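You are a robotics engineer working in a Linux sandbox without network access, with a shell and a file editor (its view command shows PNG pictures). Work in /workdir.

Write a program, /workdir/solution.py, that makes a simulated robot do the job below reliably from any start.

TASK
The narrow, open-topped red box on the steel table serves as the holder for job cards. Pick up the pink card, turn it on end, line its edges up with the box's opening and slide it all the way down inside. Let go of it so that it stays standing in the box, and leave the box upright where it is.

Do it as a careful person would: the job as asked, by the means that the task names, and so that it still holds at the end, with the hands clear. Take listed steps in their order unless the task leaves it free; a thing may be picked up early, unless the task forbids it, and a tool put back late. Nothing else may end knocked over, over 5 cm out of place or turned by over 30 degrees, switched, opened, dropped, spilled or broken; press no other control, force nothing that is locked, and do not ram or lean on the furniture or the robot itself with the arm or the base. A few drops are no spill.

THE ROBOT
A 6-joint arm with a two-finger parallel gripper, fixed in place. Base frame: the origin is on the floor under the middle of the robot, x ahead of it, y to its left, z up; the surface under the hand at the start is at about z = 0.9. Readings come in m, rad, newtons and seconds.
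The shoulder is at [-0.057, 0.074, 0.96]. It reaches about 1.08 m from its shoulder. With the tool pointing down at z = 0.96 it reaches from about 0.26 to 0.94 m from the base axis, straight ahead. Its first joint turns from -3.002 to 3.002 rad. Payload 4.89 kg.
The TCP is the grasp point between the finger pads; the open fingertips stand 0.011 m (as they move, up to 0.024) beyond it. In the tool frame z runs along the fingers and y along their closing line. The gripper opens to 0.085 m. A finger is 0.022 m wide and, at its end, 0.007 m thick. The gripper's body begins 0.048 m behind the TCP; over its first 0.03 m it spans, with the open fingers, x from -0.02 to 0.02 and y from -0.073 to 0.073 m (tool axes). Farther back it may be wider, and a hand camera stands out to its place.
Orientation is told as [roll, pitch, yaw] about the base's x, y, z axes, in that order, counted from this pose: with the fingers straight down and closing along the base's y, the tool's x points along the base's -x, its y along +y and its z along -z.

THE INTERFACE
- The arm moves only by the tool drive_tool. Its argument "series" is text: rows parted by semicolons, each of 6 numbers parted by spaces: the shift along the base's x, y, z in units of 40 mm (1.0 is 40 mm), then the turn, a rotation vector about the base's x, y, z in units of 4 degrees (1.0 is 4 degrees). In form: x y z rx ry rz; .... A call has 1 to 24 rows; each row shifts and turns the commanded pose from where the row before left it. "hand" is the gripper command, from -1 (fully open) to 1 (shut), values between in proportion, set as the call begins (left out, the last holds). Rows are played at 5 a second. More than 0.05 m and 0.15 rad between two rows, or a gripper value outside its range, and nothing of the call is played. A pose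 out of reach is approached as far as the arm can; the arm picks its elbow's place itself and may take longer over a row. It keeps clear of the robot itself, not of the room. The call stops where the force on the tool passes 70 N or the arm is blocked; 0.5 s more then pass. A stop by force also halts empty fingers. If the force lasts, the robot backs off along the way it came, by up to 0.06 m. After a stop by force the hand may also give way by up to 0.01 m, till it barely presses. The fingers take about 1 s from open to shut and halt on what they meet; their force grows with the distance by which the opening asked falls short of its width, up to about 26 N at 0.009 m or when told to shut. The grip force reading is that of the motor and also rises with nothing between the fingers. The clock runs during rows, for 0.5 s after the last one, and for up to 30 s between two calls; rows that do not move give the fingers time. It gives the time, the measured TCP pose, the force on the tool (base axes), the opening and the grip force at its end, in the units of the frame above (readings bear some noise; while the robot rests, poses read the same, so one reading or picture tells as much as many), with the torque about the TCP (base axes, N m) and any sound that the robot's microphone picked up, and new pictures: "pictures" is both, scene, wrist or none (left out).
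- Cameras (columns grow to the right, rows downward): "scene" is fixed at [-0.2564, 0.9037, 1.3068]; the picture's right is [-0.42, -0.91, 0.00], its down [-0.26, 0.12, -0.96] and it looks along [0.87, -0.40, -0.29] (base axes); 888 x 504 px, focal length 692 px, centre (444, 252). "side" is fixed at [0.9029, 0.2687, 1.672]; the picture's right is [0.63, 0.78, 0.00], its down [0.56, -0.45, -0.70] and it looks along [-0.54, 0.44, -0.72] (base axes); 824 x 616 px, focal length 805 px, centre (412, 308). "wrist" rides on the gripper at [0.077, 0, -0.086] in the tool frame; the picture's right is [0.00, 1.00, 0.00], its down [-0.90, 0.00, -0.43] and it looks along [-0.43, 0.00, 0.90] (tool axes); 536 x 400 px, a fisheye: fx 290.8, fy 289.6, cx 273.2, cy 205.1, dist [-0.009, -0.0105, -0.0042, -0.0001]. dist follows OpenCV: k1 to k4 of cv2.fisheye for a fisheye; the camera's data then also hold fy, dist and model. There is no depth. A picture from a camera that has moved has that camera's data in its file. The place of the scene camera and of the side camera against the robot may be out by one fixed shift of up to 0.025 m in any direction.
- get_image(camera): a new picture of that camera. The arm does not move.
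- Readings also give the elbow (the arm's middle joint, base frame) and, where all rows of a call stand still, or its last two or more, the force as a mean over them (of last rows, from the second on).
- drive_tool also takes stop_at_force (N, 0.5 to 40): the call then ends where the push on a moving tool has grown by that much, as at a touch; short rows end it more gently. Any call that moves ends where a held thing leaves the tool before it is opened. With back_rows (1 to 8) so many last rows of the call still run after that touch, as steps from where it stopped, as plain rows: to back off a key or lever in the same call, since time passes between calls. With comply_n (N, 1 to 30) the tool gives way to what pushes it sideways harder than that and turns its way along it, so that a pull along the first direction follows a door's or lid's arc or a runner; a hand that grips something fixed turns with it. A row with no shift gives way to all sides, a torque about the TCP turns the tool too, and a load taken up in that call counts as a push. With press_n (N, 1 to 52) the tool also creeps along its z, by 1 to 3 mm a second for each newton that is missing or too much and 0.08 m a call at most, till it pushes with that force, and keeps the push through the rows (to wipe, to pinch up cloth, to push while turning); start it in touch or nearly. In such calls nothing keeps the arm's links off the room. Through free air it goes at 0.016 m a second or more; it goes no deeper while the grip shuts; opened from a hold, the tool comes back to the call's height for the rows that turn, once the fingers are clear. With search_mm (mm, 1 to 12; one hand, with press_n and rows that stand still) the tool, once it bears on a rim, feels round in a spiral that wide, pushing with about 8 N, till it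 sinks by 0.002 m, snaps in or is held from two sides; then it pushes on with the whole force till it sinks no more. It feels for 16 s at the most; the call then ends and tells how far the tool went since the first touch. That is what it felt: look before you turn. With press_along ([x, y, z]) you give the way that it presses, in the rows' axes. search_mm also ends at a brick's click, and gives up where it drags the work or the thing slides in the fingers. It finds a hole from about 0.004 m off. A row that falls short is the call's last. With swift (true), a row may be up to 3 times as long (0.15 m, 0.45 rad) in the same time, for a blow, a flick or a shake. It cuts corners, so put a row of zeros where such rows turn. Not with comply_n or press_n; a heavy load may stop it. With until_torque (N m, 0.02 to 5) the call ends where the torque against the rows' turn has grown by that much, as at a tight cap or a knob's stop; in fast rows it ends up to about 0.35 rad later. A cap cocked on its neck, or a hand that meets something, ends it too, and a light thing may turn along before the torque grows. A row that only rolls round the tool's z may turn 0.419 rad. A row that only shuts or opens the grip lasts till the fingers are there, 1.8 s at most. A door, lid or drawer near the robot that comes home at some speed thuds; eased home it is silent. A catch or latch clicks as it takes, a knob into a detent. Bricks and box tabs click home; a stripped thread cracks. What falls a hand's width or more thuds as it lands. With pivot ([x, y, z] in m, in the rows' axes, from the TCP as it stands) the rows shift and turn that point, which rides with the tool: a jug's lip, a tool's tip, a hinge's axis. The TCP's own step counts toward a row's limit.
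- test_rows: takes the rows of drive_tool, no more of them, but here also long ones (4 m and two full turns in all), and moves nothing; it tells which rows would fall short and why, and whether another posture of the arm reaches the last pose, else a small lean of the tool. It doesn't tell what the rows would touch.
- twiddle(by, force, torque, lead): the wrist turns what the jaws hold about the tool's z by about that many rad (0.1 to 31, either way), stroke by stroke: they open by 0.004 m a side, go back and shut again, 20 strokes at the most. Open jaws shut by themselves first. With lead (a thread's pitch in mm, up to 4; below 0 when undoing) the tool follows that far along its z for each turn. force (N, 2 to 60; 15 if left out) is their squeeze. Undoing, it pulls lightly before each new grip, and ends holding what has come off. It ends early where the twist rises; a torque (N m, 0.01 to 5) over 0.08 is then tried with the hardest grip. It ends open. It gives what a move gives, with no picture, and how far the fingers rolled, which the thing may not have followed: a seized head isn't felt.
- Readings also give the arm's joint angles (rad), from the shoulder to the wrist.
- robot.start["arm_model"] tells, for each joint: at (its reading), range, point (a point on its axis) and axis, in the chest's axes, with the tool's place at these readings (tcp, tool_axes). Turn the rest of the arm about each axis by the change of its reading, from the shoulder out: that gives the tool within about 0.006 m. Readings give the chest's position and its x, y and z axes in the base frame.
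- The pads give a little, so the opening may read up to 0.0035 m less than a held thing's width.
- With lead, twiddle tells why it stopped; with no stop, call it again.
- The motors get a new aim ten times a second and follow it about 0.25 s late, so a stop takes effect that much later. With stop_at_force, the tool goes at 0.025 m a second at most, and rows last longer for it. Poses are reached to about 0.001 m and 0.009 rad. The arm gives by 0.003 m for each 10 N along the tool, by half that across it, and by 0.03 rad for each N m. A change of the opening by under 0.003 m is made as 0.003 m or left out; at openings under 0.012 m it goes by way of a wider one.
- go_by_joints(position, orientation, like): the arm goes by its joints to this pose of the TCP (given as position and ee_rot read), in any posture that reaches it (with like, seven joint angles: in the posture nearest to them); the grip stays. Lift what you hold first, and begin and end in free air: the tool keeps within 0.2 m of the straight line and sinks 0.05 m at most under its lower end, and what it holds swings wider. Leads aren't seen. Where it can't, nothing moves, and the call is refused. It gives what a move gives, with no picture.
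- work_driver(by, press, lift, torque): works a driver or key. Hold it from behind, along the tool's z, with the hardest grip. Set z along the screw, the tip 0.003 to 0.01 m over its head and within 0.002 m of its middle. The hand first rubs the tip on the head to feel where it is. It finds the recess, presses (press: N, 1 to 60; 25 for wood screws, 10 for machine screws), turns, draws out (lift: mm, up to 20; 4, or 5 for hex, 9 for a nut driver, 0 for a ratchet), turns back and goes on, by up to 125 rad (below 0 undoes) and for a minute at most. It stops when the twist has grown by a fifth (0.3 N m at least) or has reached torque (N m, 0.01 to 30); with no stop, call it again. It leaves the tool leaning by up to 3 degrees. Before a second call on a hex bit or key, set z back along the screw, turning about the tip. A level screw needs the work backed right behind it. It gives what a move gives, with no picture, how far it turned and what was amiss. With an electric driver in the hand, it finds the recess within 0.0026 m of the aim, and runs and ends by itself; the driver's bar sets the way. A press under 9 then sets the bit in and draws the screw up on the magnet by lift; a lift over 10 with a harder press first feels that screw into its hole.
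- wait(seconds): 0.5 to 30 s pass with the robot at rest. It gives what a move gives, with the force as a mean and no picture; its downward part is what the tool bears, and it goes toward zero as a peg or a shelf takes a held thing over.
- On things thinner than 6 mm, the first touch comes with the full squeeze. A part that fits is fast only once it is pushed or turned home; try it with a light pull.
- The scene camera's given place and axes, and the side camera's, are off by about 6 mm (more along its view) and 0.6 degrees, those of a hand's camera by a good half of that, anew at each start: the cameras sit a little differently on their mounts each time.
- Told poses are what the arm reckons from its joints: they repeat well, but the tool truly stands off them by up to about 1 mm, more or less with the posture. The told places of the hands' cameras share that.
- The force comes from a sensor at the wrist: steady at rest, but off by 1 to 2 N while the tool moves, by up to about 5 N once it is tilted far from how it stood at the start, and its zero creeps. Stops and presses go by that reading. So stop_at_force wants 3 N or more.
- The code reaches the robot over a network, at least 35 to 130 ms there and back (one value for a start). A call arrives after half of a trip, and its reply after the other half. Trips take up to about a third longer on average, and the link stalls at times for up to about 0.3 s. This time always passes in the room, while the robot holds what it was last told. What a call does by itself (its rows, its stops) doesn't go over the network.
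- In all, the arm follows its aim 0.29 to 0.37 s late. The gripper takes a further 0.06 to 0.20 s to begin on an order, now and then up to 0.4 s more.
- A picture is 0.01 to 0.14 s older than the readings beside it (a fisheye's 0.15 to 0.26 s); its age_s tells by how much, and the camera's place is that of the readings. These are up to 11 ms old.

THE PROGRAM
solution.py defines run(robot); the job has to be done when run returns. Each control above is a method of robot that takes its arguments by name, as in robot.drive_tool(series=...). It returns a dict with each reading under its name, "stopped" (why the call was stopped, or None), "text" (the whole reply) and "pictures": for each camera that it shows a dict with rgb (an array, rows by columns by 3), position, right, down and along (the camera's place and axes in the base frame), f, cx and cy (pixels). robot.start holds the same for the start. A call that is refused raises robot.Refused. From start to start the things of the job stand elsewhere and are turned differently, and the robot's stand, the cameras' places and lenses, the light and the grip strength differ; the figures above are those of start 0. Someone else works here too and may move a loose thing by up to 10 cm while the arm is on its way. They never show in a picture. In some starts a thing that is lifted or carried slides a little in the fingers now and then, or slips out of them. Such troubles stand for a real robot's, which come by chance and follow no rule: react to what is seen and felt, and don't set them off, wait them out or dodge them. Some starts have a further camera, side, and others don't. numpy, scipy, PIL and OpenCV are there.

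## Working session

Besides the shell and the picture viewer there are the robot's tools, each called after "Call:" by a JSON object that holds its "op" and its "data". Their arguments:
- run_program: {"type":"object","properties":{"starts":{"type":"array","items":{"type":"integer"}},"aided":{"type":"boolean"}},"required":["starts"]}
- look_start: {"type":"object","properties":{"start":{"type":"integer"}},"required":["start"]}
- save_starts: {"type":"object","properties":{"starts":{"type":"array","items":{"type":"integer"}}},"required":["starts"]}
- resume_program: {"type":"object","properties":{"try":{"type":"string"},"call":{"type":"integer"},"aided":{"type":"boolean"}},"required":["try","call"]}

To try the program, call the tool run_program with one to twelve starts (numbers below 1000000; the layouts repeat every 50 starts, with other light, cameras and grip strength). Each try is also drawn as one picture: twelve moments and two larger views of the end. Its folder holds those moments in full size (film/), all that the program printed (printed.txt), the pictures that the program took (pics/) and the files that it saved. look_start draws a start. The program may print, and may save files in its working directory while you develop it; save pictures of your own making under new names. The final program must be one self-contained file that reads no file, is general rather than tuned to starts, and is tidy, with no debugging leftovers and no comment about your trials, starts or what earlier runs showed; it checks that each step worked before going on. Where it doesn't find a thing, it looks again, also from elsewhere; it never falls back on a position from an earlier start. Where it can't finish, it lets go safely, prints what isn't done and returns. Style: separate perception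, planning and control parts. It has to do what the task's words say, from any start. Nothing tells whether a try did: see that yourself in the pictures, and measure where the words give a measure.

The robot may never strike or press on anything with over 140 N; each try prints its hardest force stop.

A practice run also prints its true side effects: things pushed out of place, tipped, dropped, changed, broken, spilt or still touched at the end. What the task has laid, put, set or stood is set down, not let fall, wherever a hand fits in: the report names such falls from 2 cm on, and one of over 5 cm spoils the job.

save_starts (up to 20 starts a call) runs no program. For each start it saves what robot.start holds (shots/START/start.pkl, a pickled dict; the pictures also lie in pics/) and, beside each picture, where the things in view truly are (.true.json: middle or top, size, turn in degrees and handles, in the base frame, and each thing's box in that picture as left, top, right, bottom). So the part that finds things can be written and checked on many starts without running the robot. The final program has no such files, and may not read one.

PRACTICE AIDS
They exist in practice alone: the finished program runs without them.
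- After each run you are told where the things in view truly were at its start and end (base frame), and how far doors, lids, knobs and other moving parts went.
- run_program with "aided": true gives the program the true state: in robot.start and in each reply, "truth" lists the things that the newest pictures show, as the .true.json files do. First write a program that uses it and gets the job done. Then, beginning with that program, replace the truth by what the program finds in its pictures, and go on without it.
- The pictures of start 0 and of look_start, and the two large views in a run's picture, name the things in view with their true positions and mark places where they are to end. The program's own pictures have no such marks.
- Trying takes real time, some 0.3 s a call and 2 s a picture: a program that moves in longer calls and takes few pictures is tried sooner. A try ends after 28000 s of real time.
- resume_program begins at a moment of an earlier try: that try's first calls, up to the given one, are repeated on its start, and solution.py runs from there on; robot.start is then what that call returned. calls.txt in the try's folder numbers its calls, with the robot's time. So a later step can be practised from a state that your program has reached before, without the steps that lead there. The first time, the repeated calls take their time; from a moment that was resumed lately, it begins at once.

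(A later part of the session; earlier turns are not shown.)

View /tmp/s1.png

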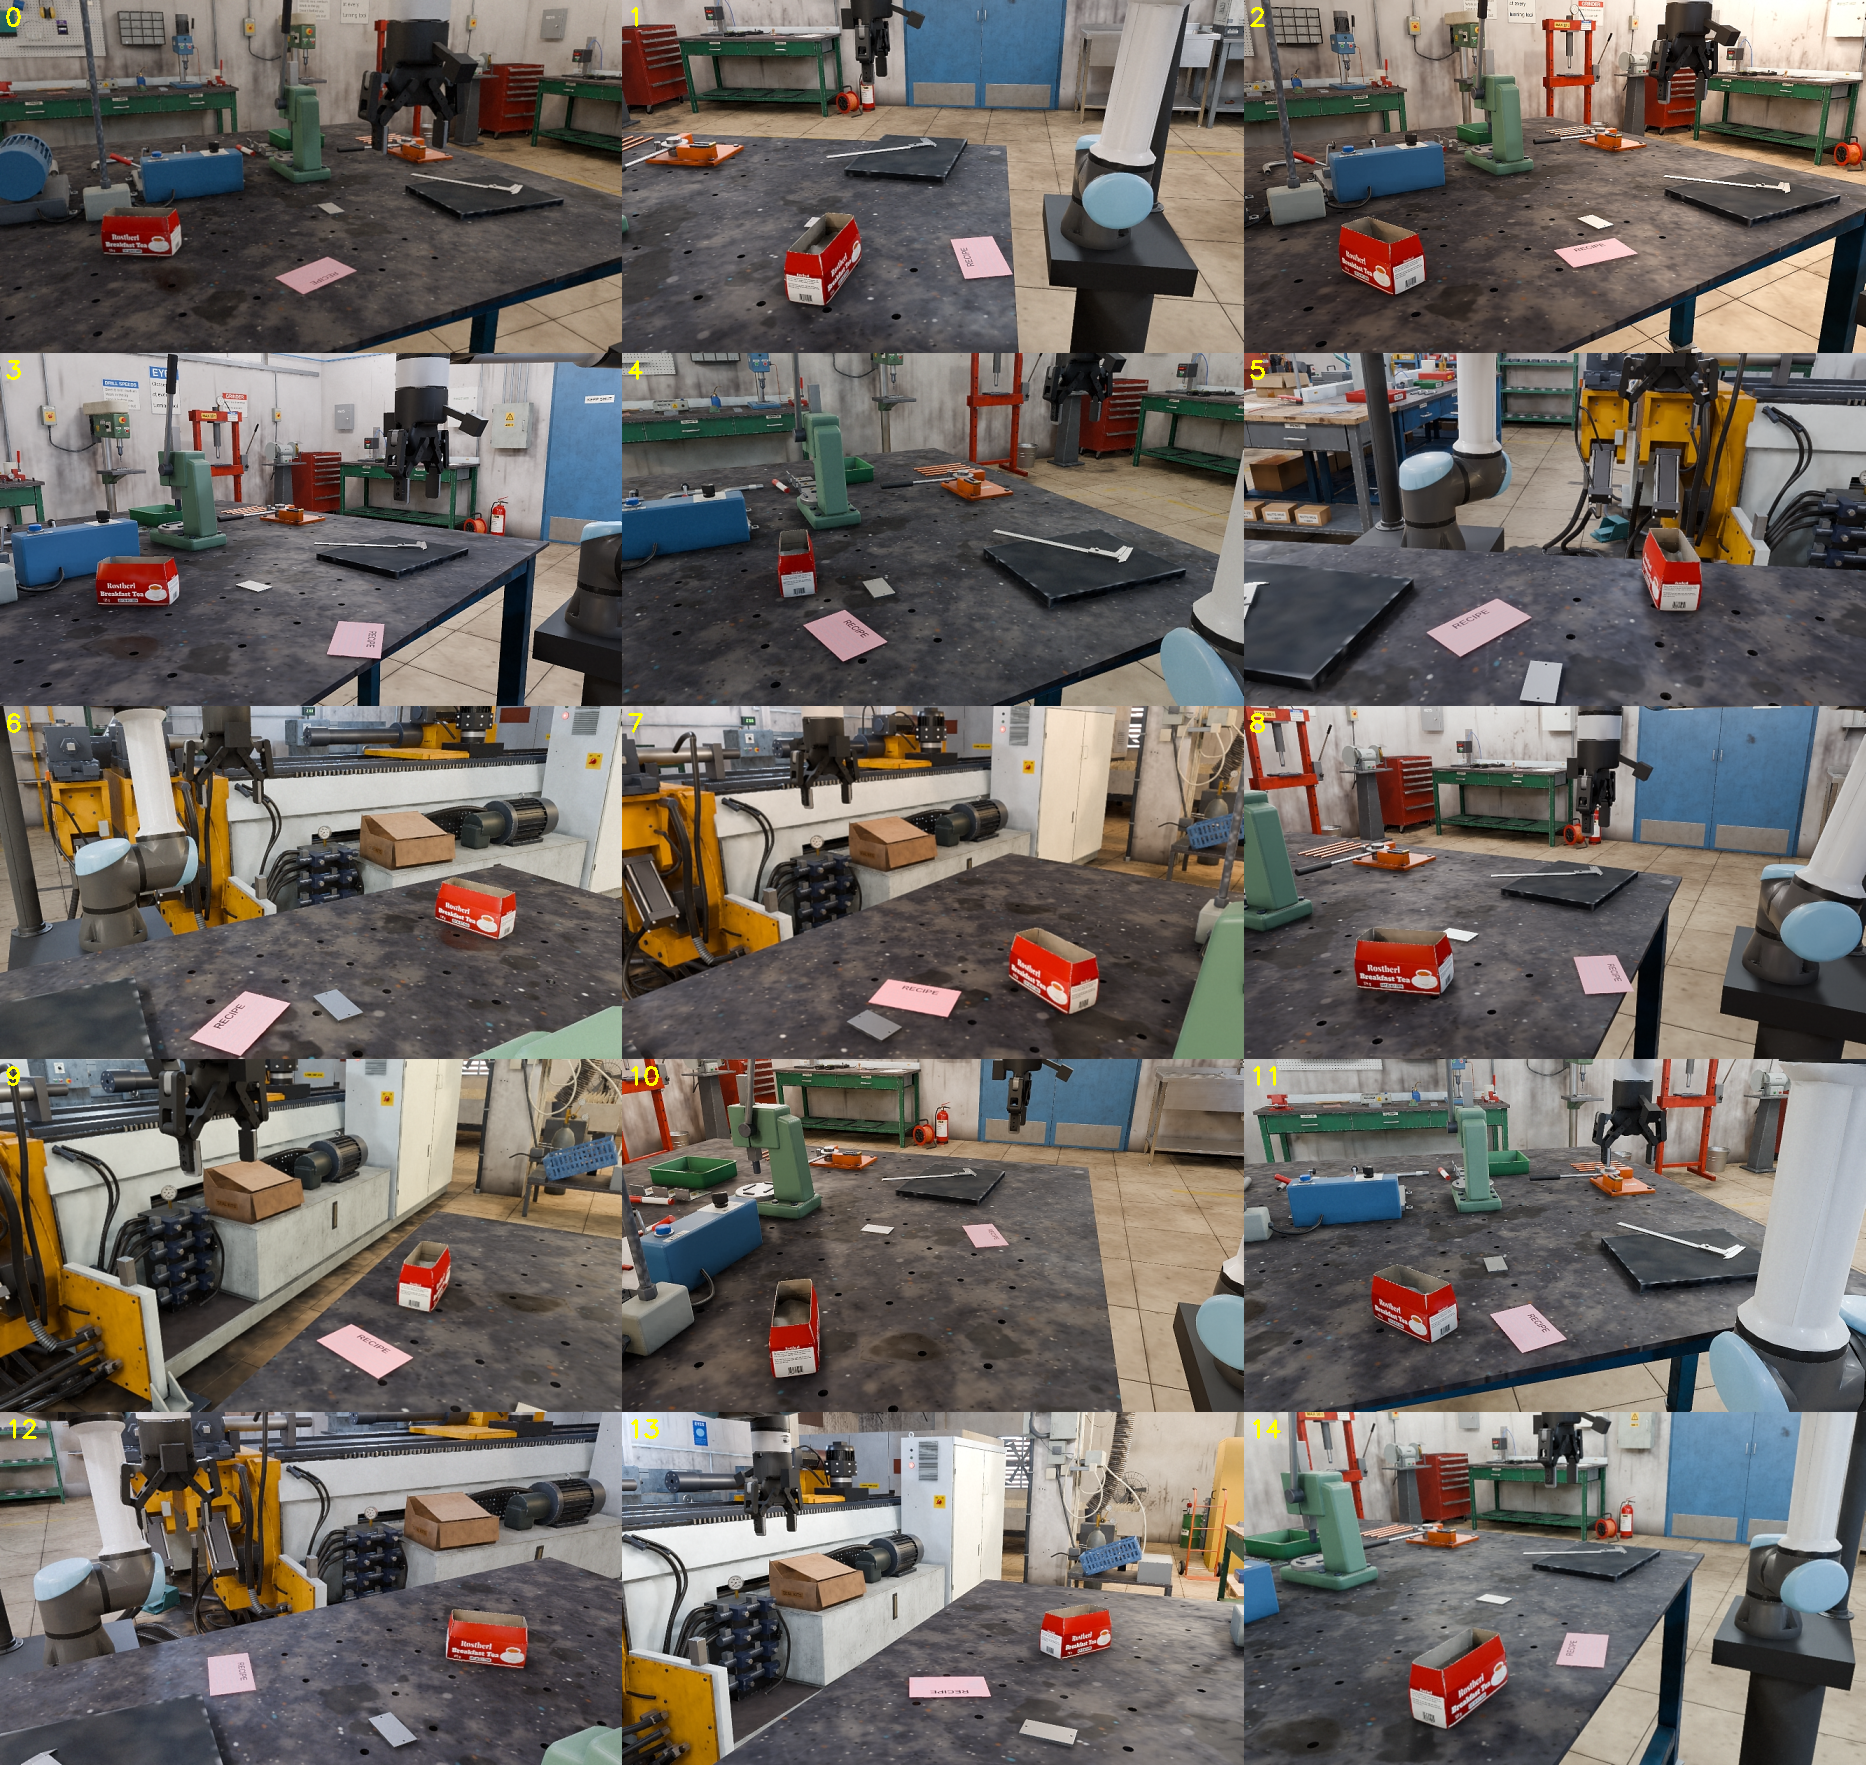

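View /tmp/s3.png

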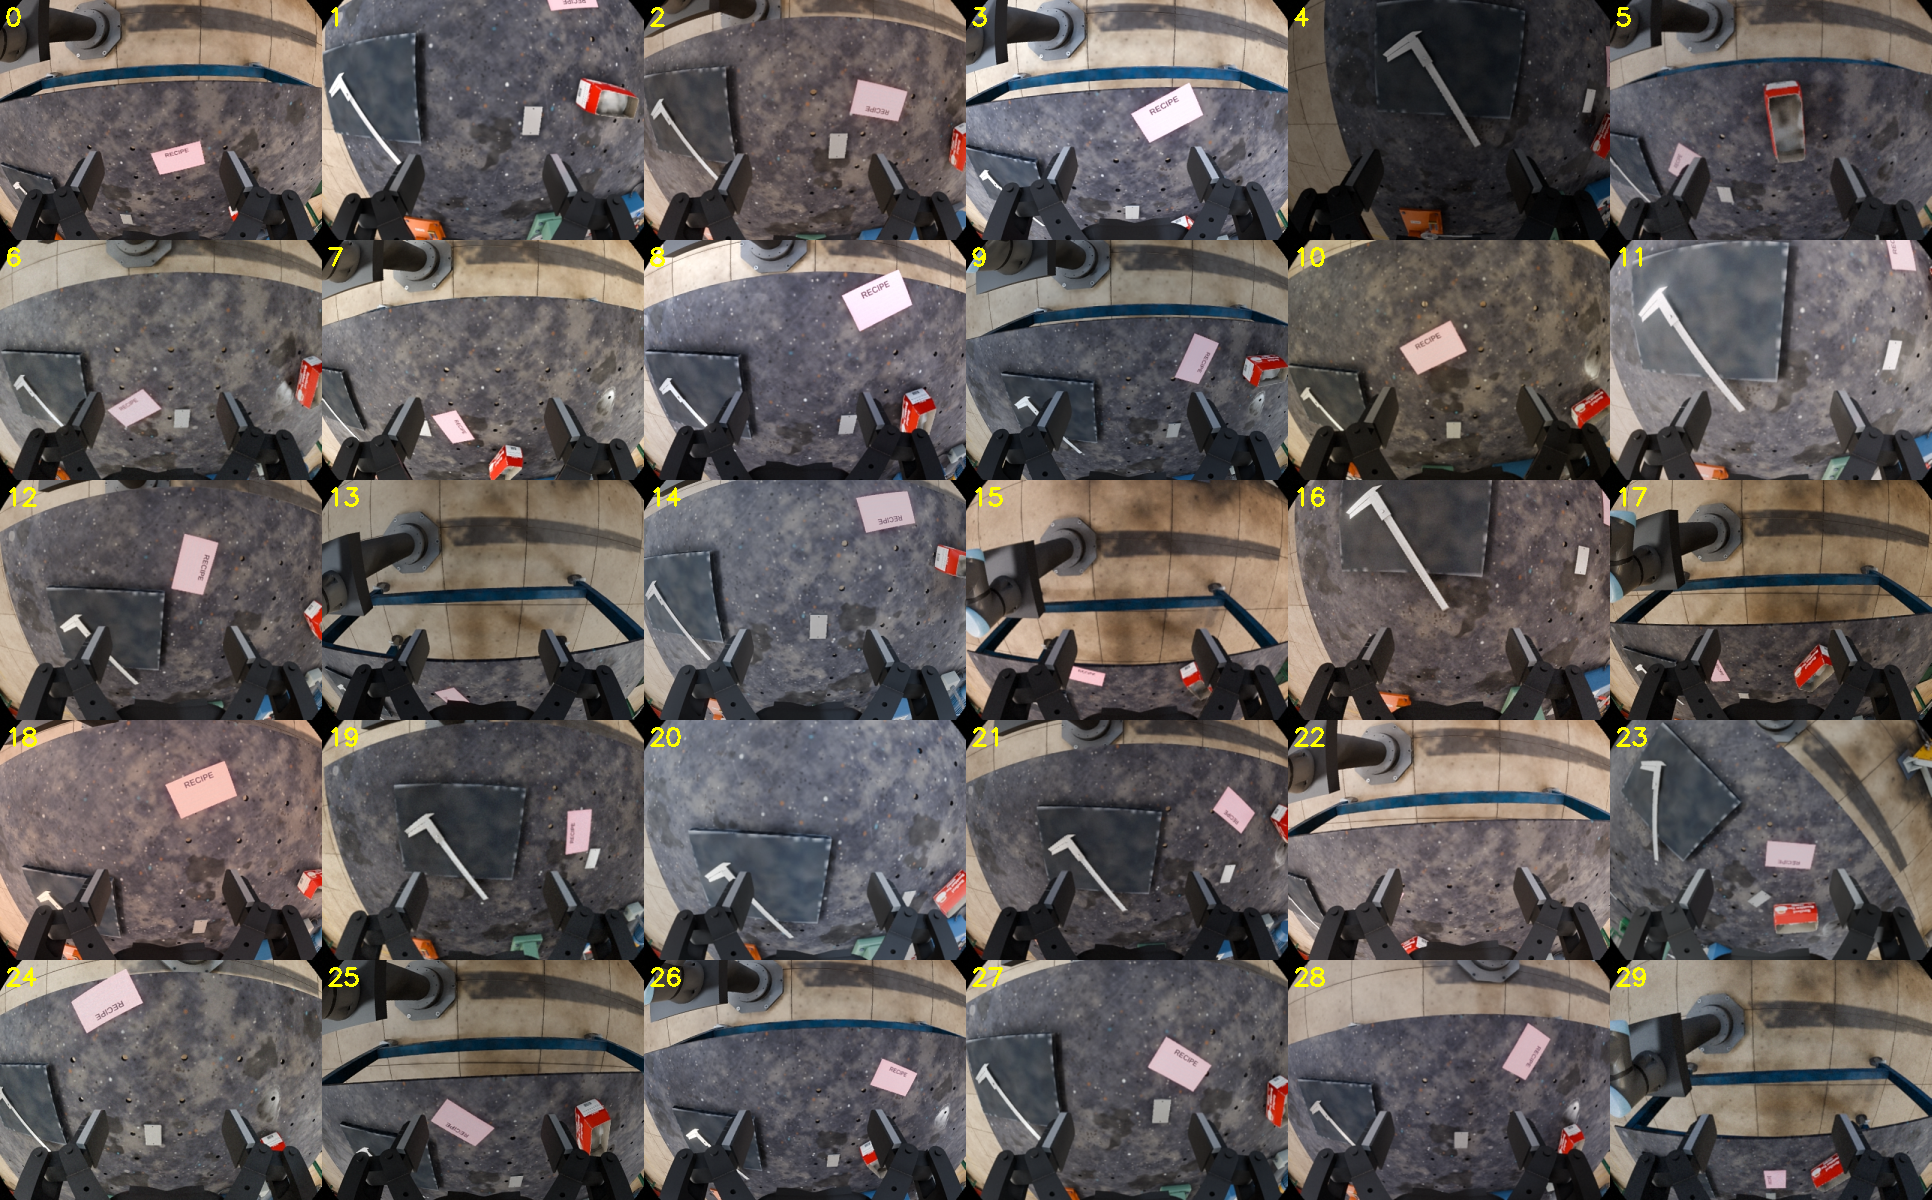

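View /tmp/s4.png

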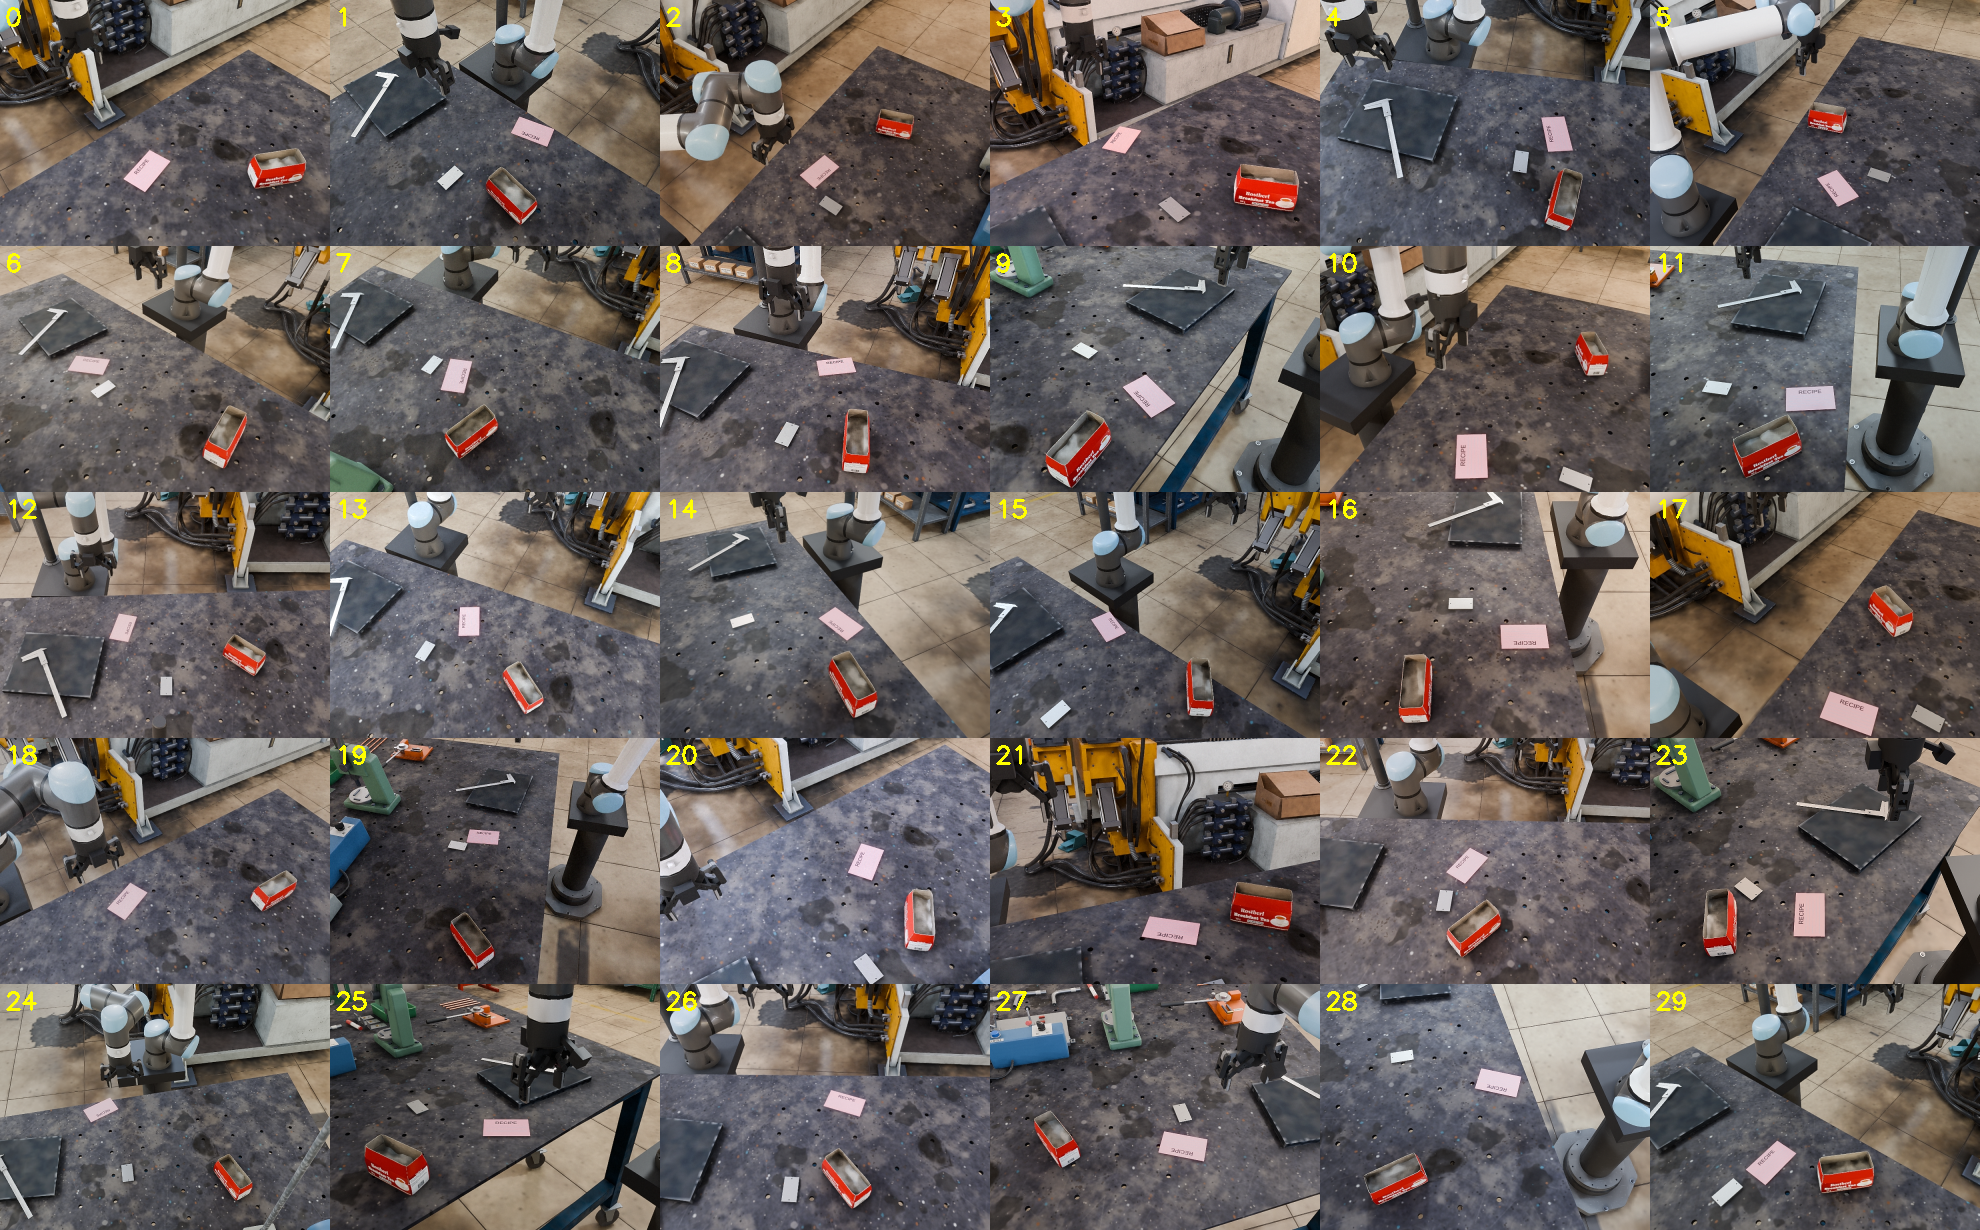

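```bash
cd /workdir; cat > /tmp/k.py <<'E'
import pickle, numpy as np
from scipy.spatial.transform import Rotation as Rot
np.set_printoptions(precision=4,suppress=True)
for s in [0,1,13,23]:
    d=pickle.load(open(f'shots/{s}/start.pkl','rb')); m=d['arm_model']
    P=np.array(m['point']);A=np.array(m['axis']);q=np.array(m['at']);tcp=np.array(m['tcp']);R=np.array(m['tool_axes']).T
    for j in range(7):
        if np.linalg.norm(A[j])<.5: continue
        r=Rot.from_rotvec(-q[j]*A[j]/np.linalg.norm(A[j])).as_matrix()
        P[j+1:]=(P[j+1:]-P[j])@r.T+P[j];A[j+1:]=A[j+1:]@r.T;tcp=r@(tcp-P[j])+P[j];R=r@R
    print(s,P,A,tcp,R,sep='\n') if s in (0,) else print(P[[0,1,3,4,5,6]].ravel(),tcp)
    for c,p in d['pictures'].items(): print(c,p['position'],p['f'],p['rgb'].shape,p.get('dist'))
E
python3 /tmp/k.py
cat > solution.py <<'E'
import numpy as np, pickle
from scipy.spatial.transform import Rotation as Rot
R0=np.diag([-1.,1,-1])
def run(robot):
    T={t['name']:t for t in robot.start['truth']}
    print(robot.start['truth'])
    b=T['tea box']; p=np.array(b.get('centre',b.get('top')))
    r=robot.go_by_joints(position=[p[0]+0.03,p[1],1.07],orientation=[0,0,0])
    print(r['text']); print(r.keys())
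    r=robot.get_image(camera='wrist'); print(r.keys(), r['text'])
    r=robot.drive_tool(series='1 0 0 0 0 0;0.5 0 -0.5 0 0 0',hand=1,pictures='both'); print(r['text'])
    r=robot.drive_tool(series=';'.join(['0 0 0 0 0 -2']*11),hand=1,pictures='both'); print(r['text'])
    r=robot.test_rows(series='10 10 0 0 0 0'); print(r['text'], r.keys())
    r=robot.wait(seconds=0.5); print(r['text'])
E
```

```text
0
[[0.06   0.     0.    ]
 [0.06   0.138  0.    ]
 [0.06   0.138  0.    ]
 [0.06   0.007  0.425 ]
 [0.06   0.007  0.817 ]
 [0.06   0.134  0.817 ]
 [0.1601 0.234  0.8171]]
[[ 0.      0.      1.    ]
 [ 0.0001  1.      0.    ]
 [ 0.      0.      0.    ]
 [ 0.0001  1.      0.    ]
 [-0.0001 -1.     -0.    ]
 [-1.      0.0001  0.0001]
 [ 0.0002  1.      0.    ]]
[0.1601 0.376  0.817 ]
[[-1.      0.0002  0.0002]
 [ 0.0002 -0.      1.    ]
 [ 0.0002  1.      0.    ]]
scene [-0.2564  0.9037  1.3068] 692.4 (504, 888, 3) None
wrist [0.1522 0.5162 1.2633] 290.8 (400, 536, 3) [-0.009  -0.0105 -0.0042 -0.0001]
side [0.9029 0.2687 1.672 ] 805.3 (616, 824, 3) None
[0.06   0.     0.     0.06   0.138  0.     0.06   0.007  0.425  0.06
 0.007  0.8171 0.06   0.134  0.8171 0.16   0.234  0.8171] [0.1601 0.3761 0.817 ]
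scene [0.2539 1.0068 1.3133] 692.4 (504, 888, 3) None
wrist [0.4391 0.1301 1.2569] 290.8 (400, 536, 3) [-0.009  -0.0105 -0.0042 -0.0001]
side [0.7605 0.5444 1.6364] 658.0 (616, 824, 3) None
[0.06   0.     0.     0.06   0.138  0.     0.06   0.007  0.425  0.0601
 0.007  0.817  0.0601 0.134  0.817  0.1601 0.234  0.817 ] [0.1602 0.3761 0.8169]
scene [ 0.6987 -0.2441  1.2308] 692.4 (504, 888, 3) None
wrist [-0.0847  0.5449  1.2157] 290.8 (400, 536, 3) [-0.009  -0.0105 -0.0042 -0.0001]
side [0.851  0.7319 1.7267] 630.9 (616, 824, 3) None
[0.06   0.     0.     0.06   0.138  0.     0.0601 0.007  0.425  0.0602
 0.007  0.817  0.0602 0.134  0.817  0.1601 0.234  0.817 ] [0.1601 0.3761 0.8171]
scene [ 0.8117 -0.6414  1.3306] 692.4 (504, 888, 3) None
wrist [ 0.3975 -0.0154  1.3092] 290.8 (400, 536, 3) [-0.009  -0.0105 -0.0042 -0.0001]
side [0.673  0.5037 1.6466] 846.2 (616, 824, 3) None
```

Call:
{"op": "run_program", "data": {"starts": [5], "aided": true}}

```text
start 5: the program ran to its end; ended at 7 s after 6 calls; force stops 0; side effects: none; picture: runs/003_start5/film.png
truly, at the start (base frame, m): job card middle [0.493, 0.241, 0.901], turned 144.0 degrees; tea box top [0.342, 0.514, 0.903], turned 8.0 degrees; tea box middle [0.342, 0.514, 0.939], turned 8.0 degrees; type plate middle [0.6, 0.346, 0.902], turned 0.0 degrees
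truly, at the end (base frame, m): job card middle [0.493, 0.241, 0.901], turned 144.0 degrees; tea box top [0.342, 0.514, 0.903], turned 8.0 degrees; tea box middle [0.342, 0.514, 0.939], turned 8.0 degrees; type plate middle [0.6, 0.346, 0.902], turned 0.0 degrees
p_z': [0.9, 0.902]}, {'name': 'tea box', 'top': [0.342, 0.514, 0.903], 'size': [0.13, 0.056], 'yaw': 8.0}, {'name': 'tea box', 'centre': [0.342, 0.514, 0.939], 'size': [0.14, 0.066, 0.078], 'yaw': 8.0, 'tilt': 0, 'foot_top_z': [0.9, 0.978]}, {'name': 'type plate', 'centre': [0.6, 0.346, 0.902], 'size': [0.07, 0.04, 0.005], 'yaw': 0.0, 'tilt': 0, 'foot_top_z': [0.9, 0.905]}]
time_s: 1.3
position: [0.3722, 0.5139, 1.0698]
ee_rot: [0.0, 0.003, 0.0]
ft_force: [-0.2, 0.5, 0.6]
moment: [-0.08, -0.03, 0.02]
gripper_width: 0.0853
gripper_force: 0.0
joint angles: [0.799, 0.236, 0.0, 1.492, 1.726, 1.569, 0.799]
elbow: [0.1242, 0.0759, 1.373]
chest position: [-0.0001, -0.0001, 0.9601]
chest axes: [[1.0, -0.0001, 0.0], [0.0001, 1.0, 0.0], [0.0, 0.0, 1.0]]
dict_keys(['stopped', 'text', 'time_s', 'position', 'ee_rot', 'ft_force', 'moment', 'gripper_width', 'gripper_force', 'joint angles', 'elbow', 'chest position', 'chest axes', 'truth', 'pictures'])
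dict_keys(['stopped', 'text', 'taken', 'truth', 'pictures']) taken
time_s: 3.1
position: [0.4319, 0.5138, 1.0499]
ee_rot: [0.0, 0.0, 0.0]
ft_force: [-0.3, 0.1, 0.4]
moment: [-0.01, -0.05, 0.01]
gripper_width: 0.0
gripper_force: 29.5
joint angles: [0.731, 0.321, 0.0, 1.431, 1.754, 1.571, 0.731]
elbow: [0.155, 0.0951, 1.363]
joints allow a turn about the tool's z of: [2.269, -3.665]
chest position: [-0.0001, -0.0001, 0.9601]
chest axes: [[1.0, 0.0, 0.0], [0.0, 1.0, 0.0], [0.0, 0.0, 1.0]]
time_s: 6.1
position: [0.4318, 0.5139, 1.0501]
ee_rot: [-0.003, 0.0, -1.538]
ft_force: [-0.6, 0.3, 0.1]
moment: [-0.04, -0.08, 0.01]
gripper_width: 0.0
gripper_force: 30.0
joint angles: [0.731, 0.323, 0.0, 1.429, 1.751, 1.569, 2.269]
elbow: [0.1561, 0.095, 1.363]
joints allow a turn about the tool's z of: [0.698, -5.236]
chest position: [-0.0001, -0.0001, 0.9601]
chest axes: [[1.0, 0.0, 0.0], [0.0, 1.0, 0.0], [0.0, 0.0, 1.0]]
would fall short: row 1 (row 1: joint 3 at its end (1 is at the shoulder); short by 0.34 m and 0.0 rad; no clear posture reaches the last pose from here) dict_keys(['stopped', 'text', 'would fall short', 'truth', 'pictures'])
time_s: 7.2
position: [0.4318, 0.5139, 1.0501]
ee_rot: [-0.003, 0.0, -1.534]
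ft_force: [-0.7, 0.3, 0.1]
mean force: [-0.43, 0.16, 0.19]
moment: [-0.02, -0.1, 0.01]
gripper_width: 0.0
gripper_force: 29.7
joint angles: [0.731, 0.323, 0.0, 1.429, 1.751, 1.569, 2.265]
elbow: [0.1561, 0.095, 1.363]
chest position: [-0.0001, -0.0001, 0.9601]
chest axes: [[1.0, 0.0, 0.0], [0.0, 1.0, 0.0], [0.0, 0.0, 1.0]]
```

```bash
cd /workdir; ls -R runs/003_start5 | head -50; cat runs/003_start5/calls.txt; python3 -c "
import cv2,glob,numpy as np
f=sorted(glob.glob('runs/003_start5/pics/*wrist.png'));print(f)
ims=[cv2.resize(cv2.imread(x),None,fx=1.6,fy=1.6,interpolation=cv2.INTER_CUBIC) for x in f]
while len(ims)<4: ims.append(ims[0]*0)
cv2.imwrite('/tmp/a.png',np.vstack([np.hstack(ims[:2]),np.hstack(ims[2:4])]))"
```

```text
runs/003_start5:
calls.txt
film
film.png
pics
printed.txt
solution.py

runs/003_start5/film:
00_0s.png
01_0s.png
02_3s.png
03_3s.png
04_3s.png
05_3s.png
06_6s.png
07_6s.png
08_6s.png
09_6s.png
10_7s.png
11_7s.png

runs/003_start5/pics:
000_scene.json
000_scene.png
000_side.json
000_side.png
000_wrist.json
000_wrist.png
002_wrist.json
002_wrist.png
003_scene.json
003_scene.png
003_wrist.json
003_wrist.png
004_scene.json
004_scene.png
004_wrist.json
004_wrist.png
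1 1.3 s go_by_joints
2 1.4 s get_image
3 3.1 s drive_tool
4 6.1 s drive_tool
5 6.2 s test_rows
6 7.2 s wait
['runs/003_start5/pics/000_wrist.png', 'runs/003_start5/pics/002_wrist.png', 'runs/003_start5/pics/003_wrist.png', 'runs/003_start5/pics/004_wrist.png']
```

View /tmp/a.png

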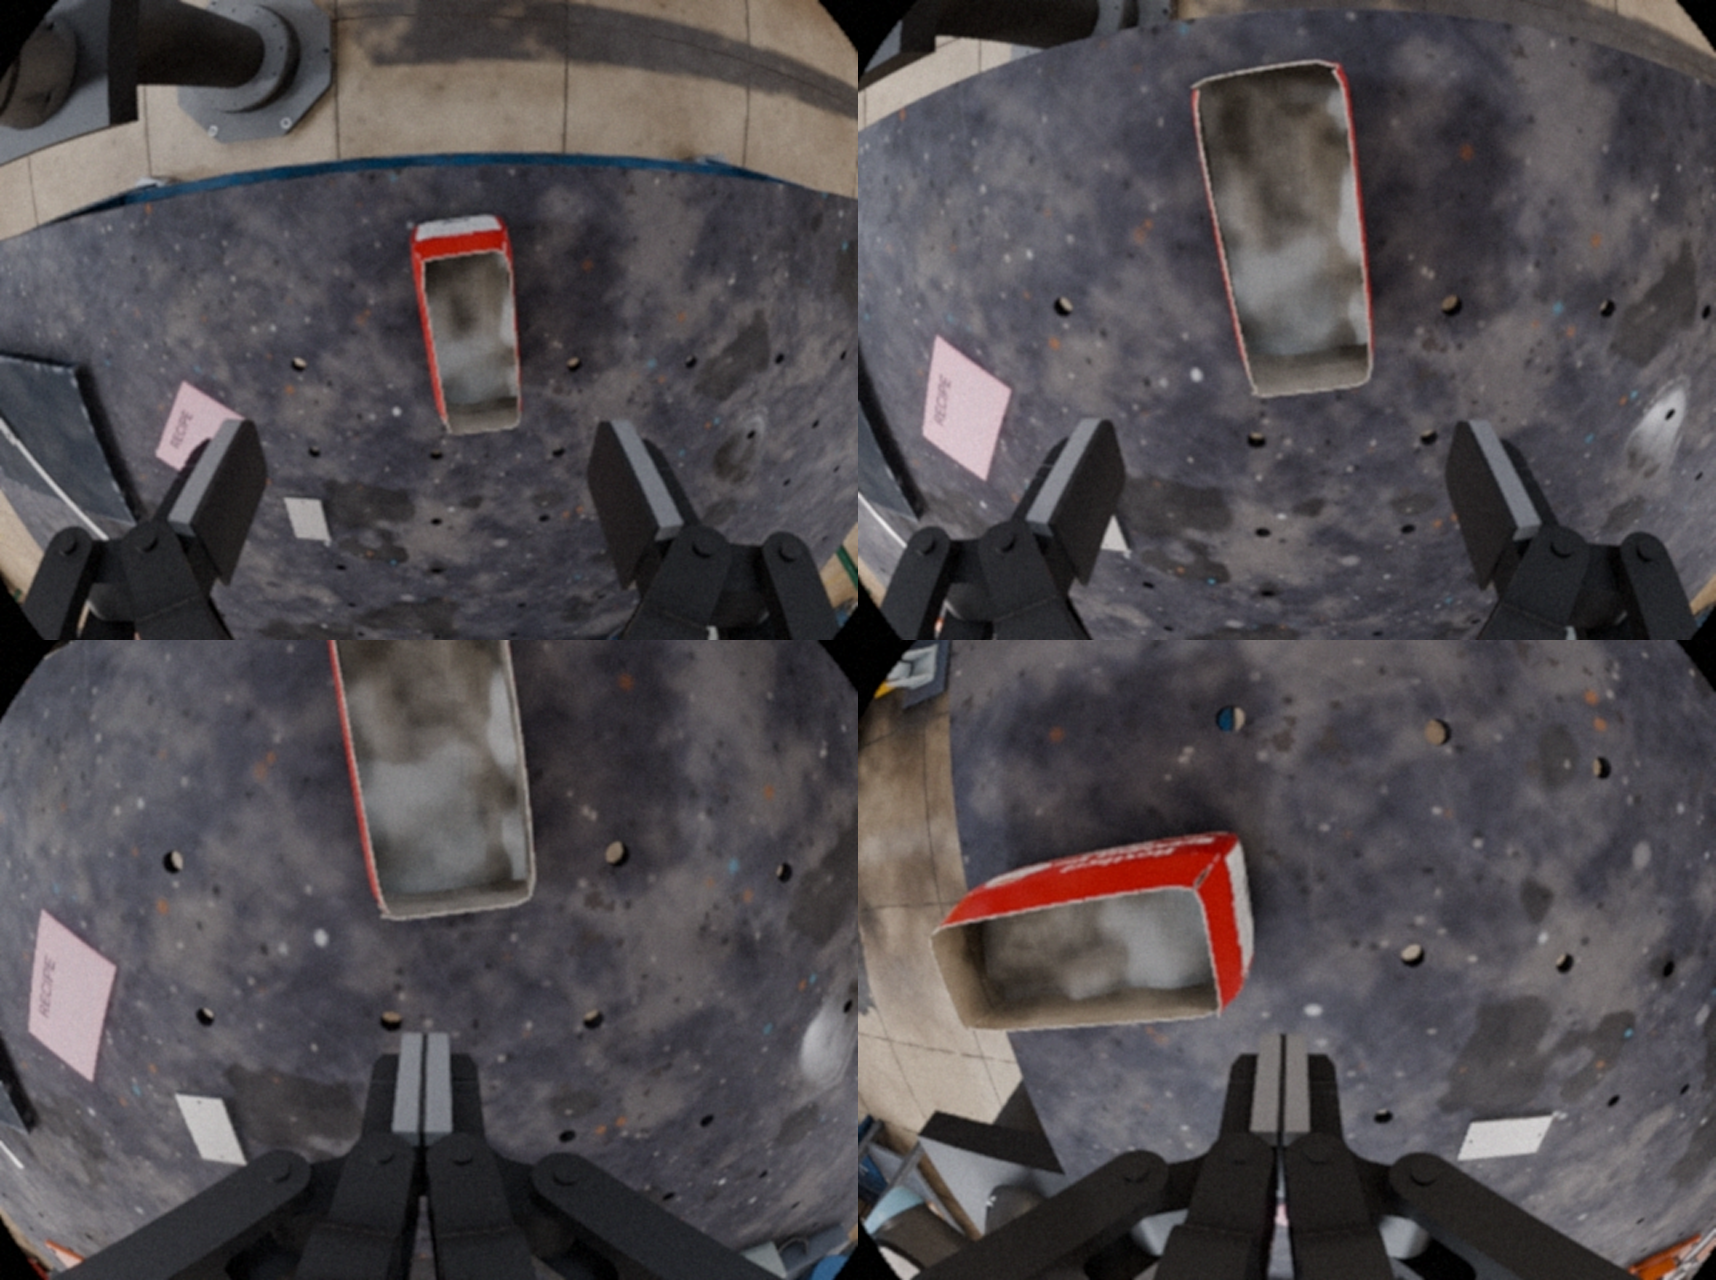

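View /workdir/runs/003_start5/film.png

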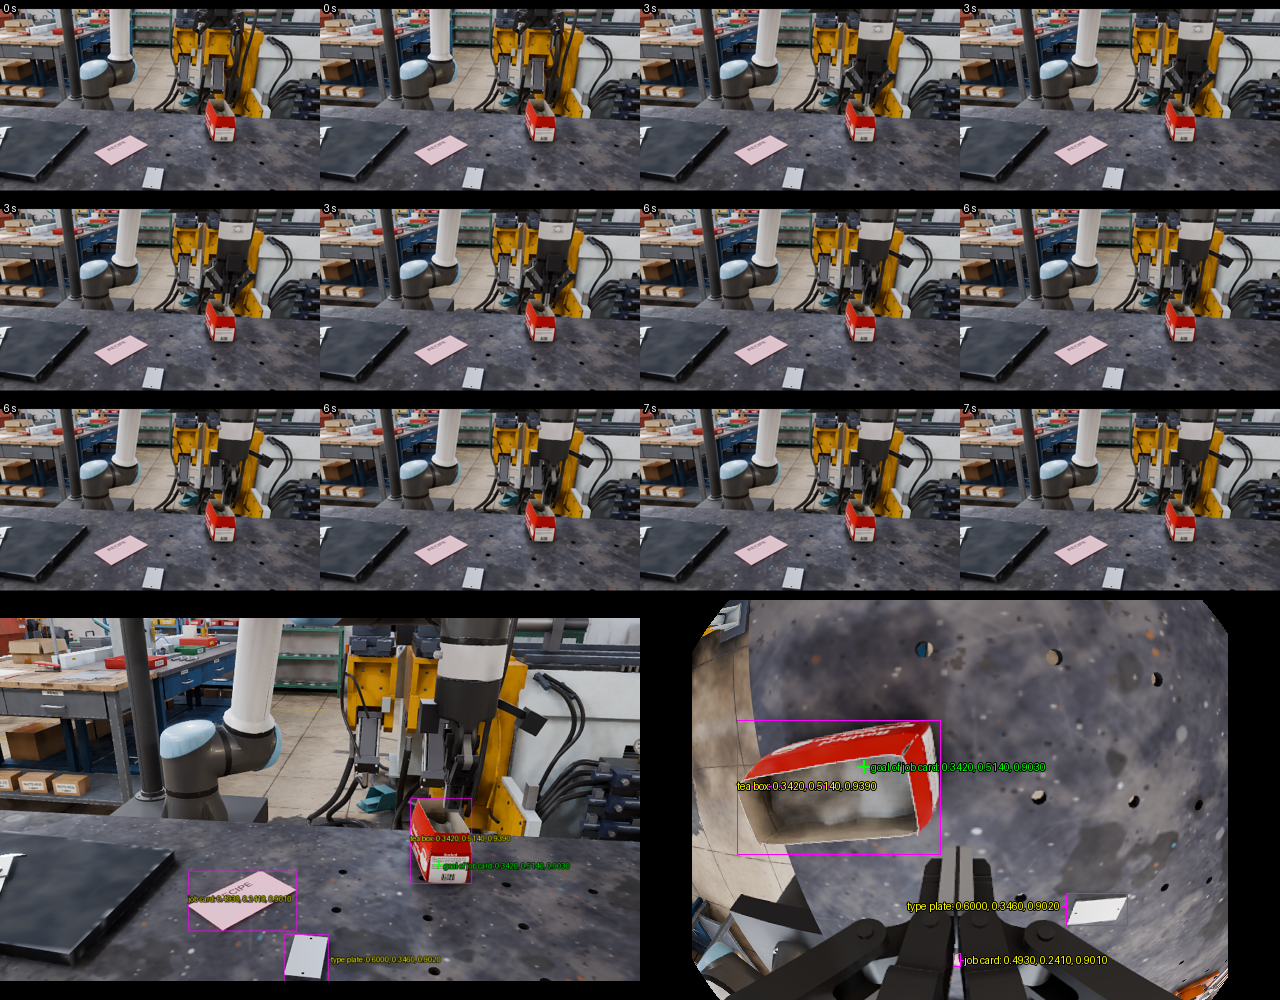

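```bash
mkdir -p /workdir/dev; cd /workdir; cat > dev/u.py <<'E'
import numpy as np, cv2, json, pickle, glob
np.set_printoptions(precision=4,suppress=True,linewidth=160)
def load(png):
    d=json.load(open(png[:-4]+'.json')); d={k:(np.array(v) if isinstance(v,list) else v) for k,v in d.items()}
    d['rgb']=cv2.imread(png)[:,:,::-1].copy(); return d
def project(p,X):
    R=np.array([p['right'],p['down'],p['along']]); c=(np.asarray(X)-p['position'])@R.T
    if 'dist' in p:
        r=np.hypot(c[...,0],c[...,1])+1e-12; t=np.arctan2(r,c[...,2]); k=p['dist']
        td=t*(1+k[0]*t**2+k[1]*t**4+k[2]*t**6+k[3]*t**8); td=np.where(t>1.3,9,td)
        return np.stack([p['cx']+p['f']*td*c[...,0]/r,p['cy']+p['fy']*td*c[...,1]/r],-1)
    z=np.where(c[...,2]>0.01,c[...,2],1e-6)
    return np.stack([p['cx']+p['f']*c[...,0]/z,p['cy']+p['f']*c[...,1]/z],-1)
def ortho(p,o,ex,ey,nx,ny):
    i,j=np.meshgrid(np.arange(nx)-(nx-1)/2,np.arange(ny)-(ny-1)/2)
    X=np.asarray(o)+i[...,None]*np.asarray(ex)+j[...,None]*np.asarray(ey)
    uv=project(p,X).astype(np.float32)
    return cv2.remap(p['rgb'],uv[...,0],uv[...,1],cv2.INTER_LINEAR)
def truth(s):
    T={}
    for f in glob.glob(f'/workdir/shots/{s}/pics/*.true.json'):
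        for t in json.load(open(f))['things']: T[t['name']]=t
    return T
def start(s): return pickle.load(open(f'/workdir/shots/{s}/start.pkl','rb'))
def grid(ims,cols):
    H=max(i.shape[0] for i in ims);W=max(i.shape[1] for i in ims)
    rows=(len(ims)+cols-1)//cols
    S=np.zeros((rows*H,cols*W,3),np.uint8)
    for k,im in enumerate(ims): S[k//cols*H:k//cols*H+im.shape[0],k%cols*W:k%cols*W+im.shape[1]]=im
    return S
def save(path,rgb): cv2.imwrite(path,rgb[:,:,::-1])
E
cat > /tmp/b.py <<'E'
import sys; sys.path.insert(0,'/workdir/dev')
from u import *
y=np.radians(8); ex=np.array([np.cos(y),np.sin(y),0]); ey=np.array([np.sin(y),-np.cos(y),0])
ims=[]
for z in (0.972,0.977):
  for n in ('000','002','003','004'):
    p=load(f'runs/003_start5/pics/{n}_wrist.png')
    im=ortho(p,[0.342,0.514,z],ex*0.0004,ey*0.0004,451,251)
    for x in (-60,0,60): cv2.line(im,(int(225+x/0.4),0),(int(225+x/0.4),250),(0,255,0),1)
    for x in (-25,0,25): cv2.line(im,(0,int(125+x/0.4)),(450,int(125+x/0.4)),(0,255,0),1)
    ims.append(im)
save('/tmp/a.png',grid(ims,4))
ims=[]
for s in (0,3,10,11,4,23):
    d=start(s); im=ortho(d['pictures']['scene'],[0.7,0.3,0.9],[0,-0.004,0],[-0.004,0,0],600,450)
    for x in np.arange(0,1.7,.2): r=int(224.5-(x-0.7)/0.004); cv2.line(im,(0,r),(12,r),(255,255,0),1); cv2.putText(im,'%.1f'%x,(14,r+4),0,0.4,(255,255,0),1)
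    for x in np.arange(-.8,1.5,.2): r=int(299.5-(x-0.3)/0.004); cv2.line(im,(r,440),(r,450),(255,255,0),1); cv2.putText(im,'%.1f'%x,(r-10,436),0,0.4,(255,255,0),1)
    ims.append(im)
save('/tmp/b.png',grid(ims,3))
E
python3 /tmp/b.py
```

```text
(no output)
```

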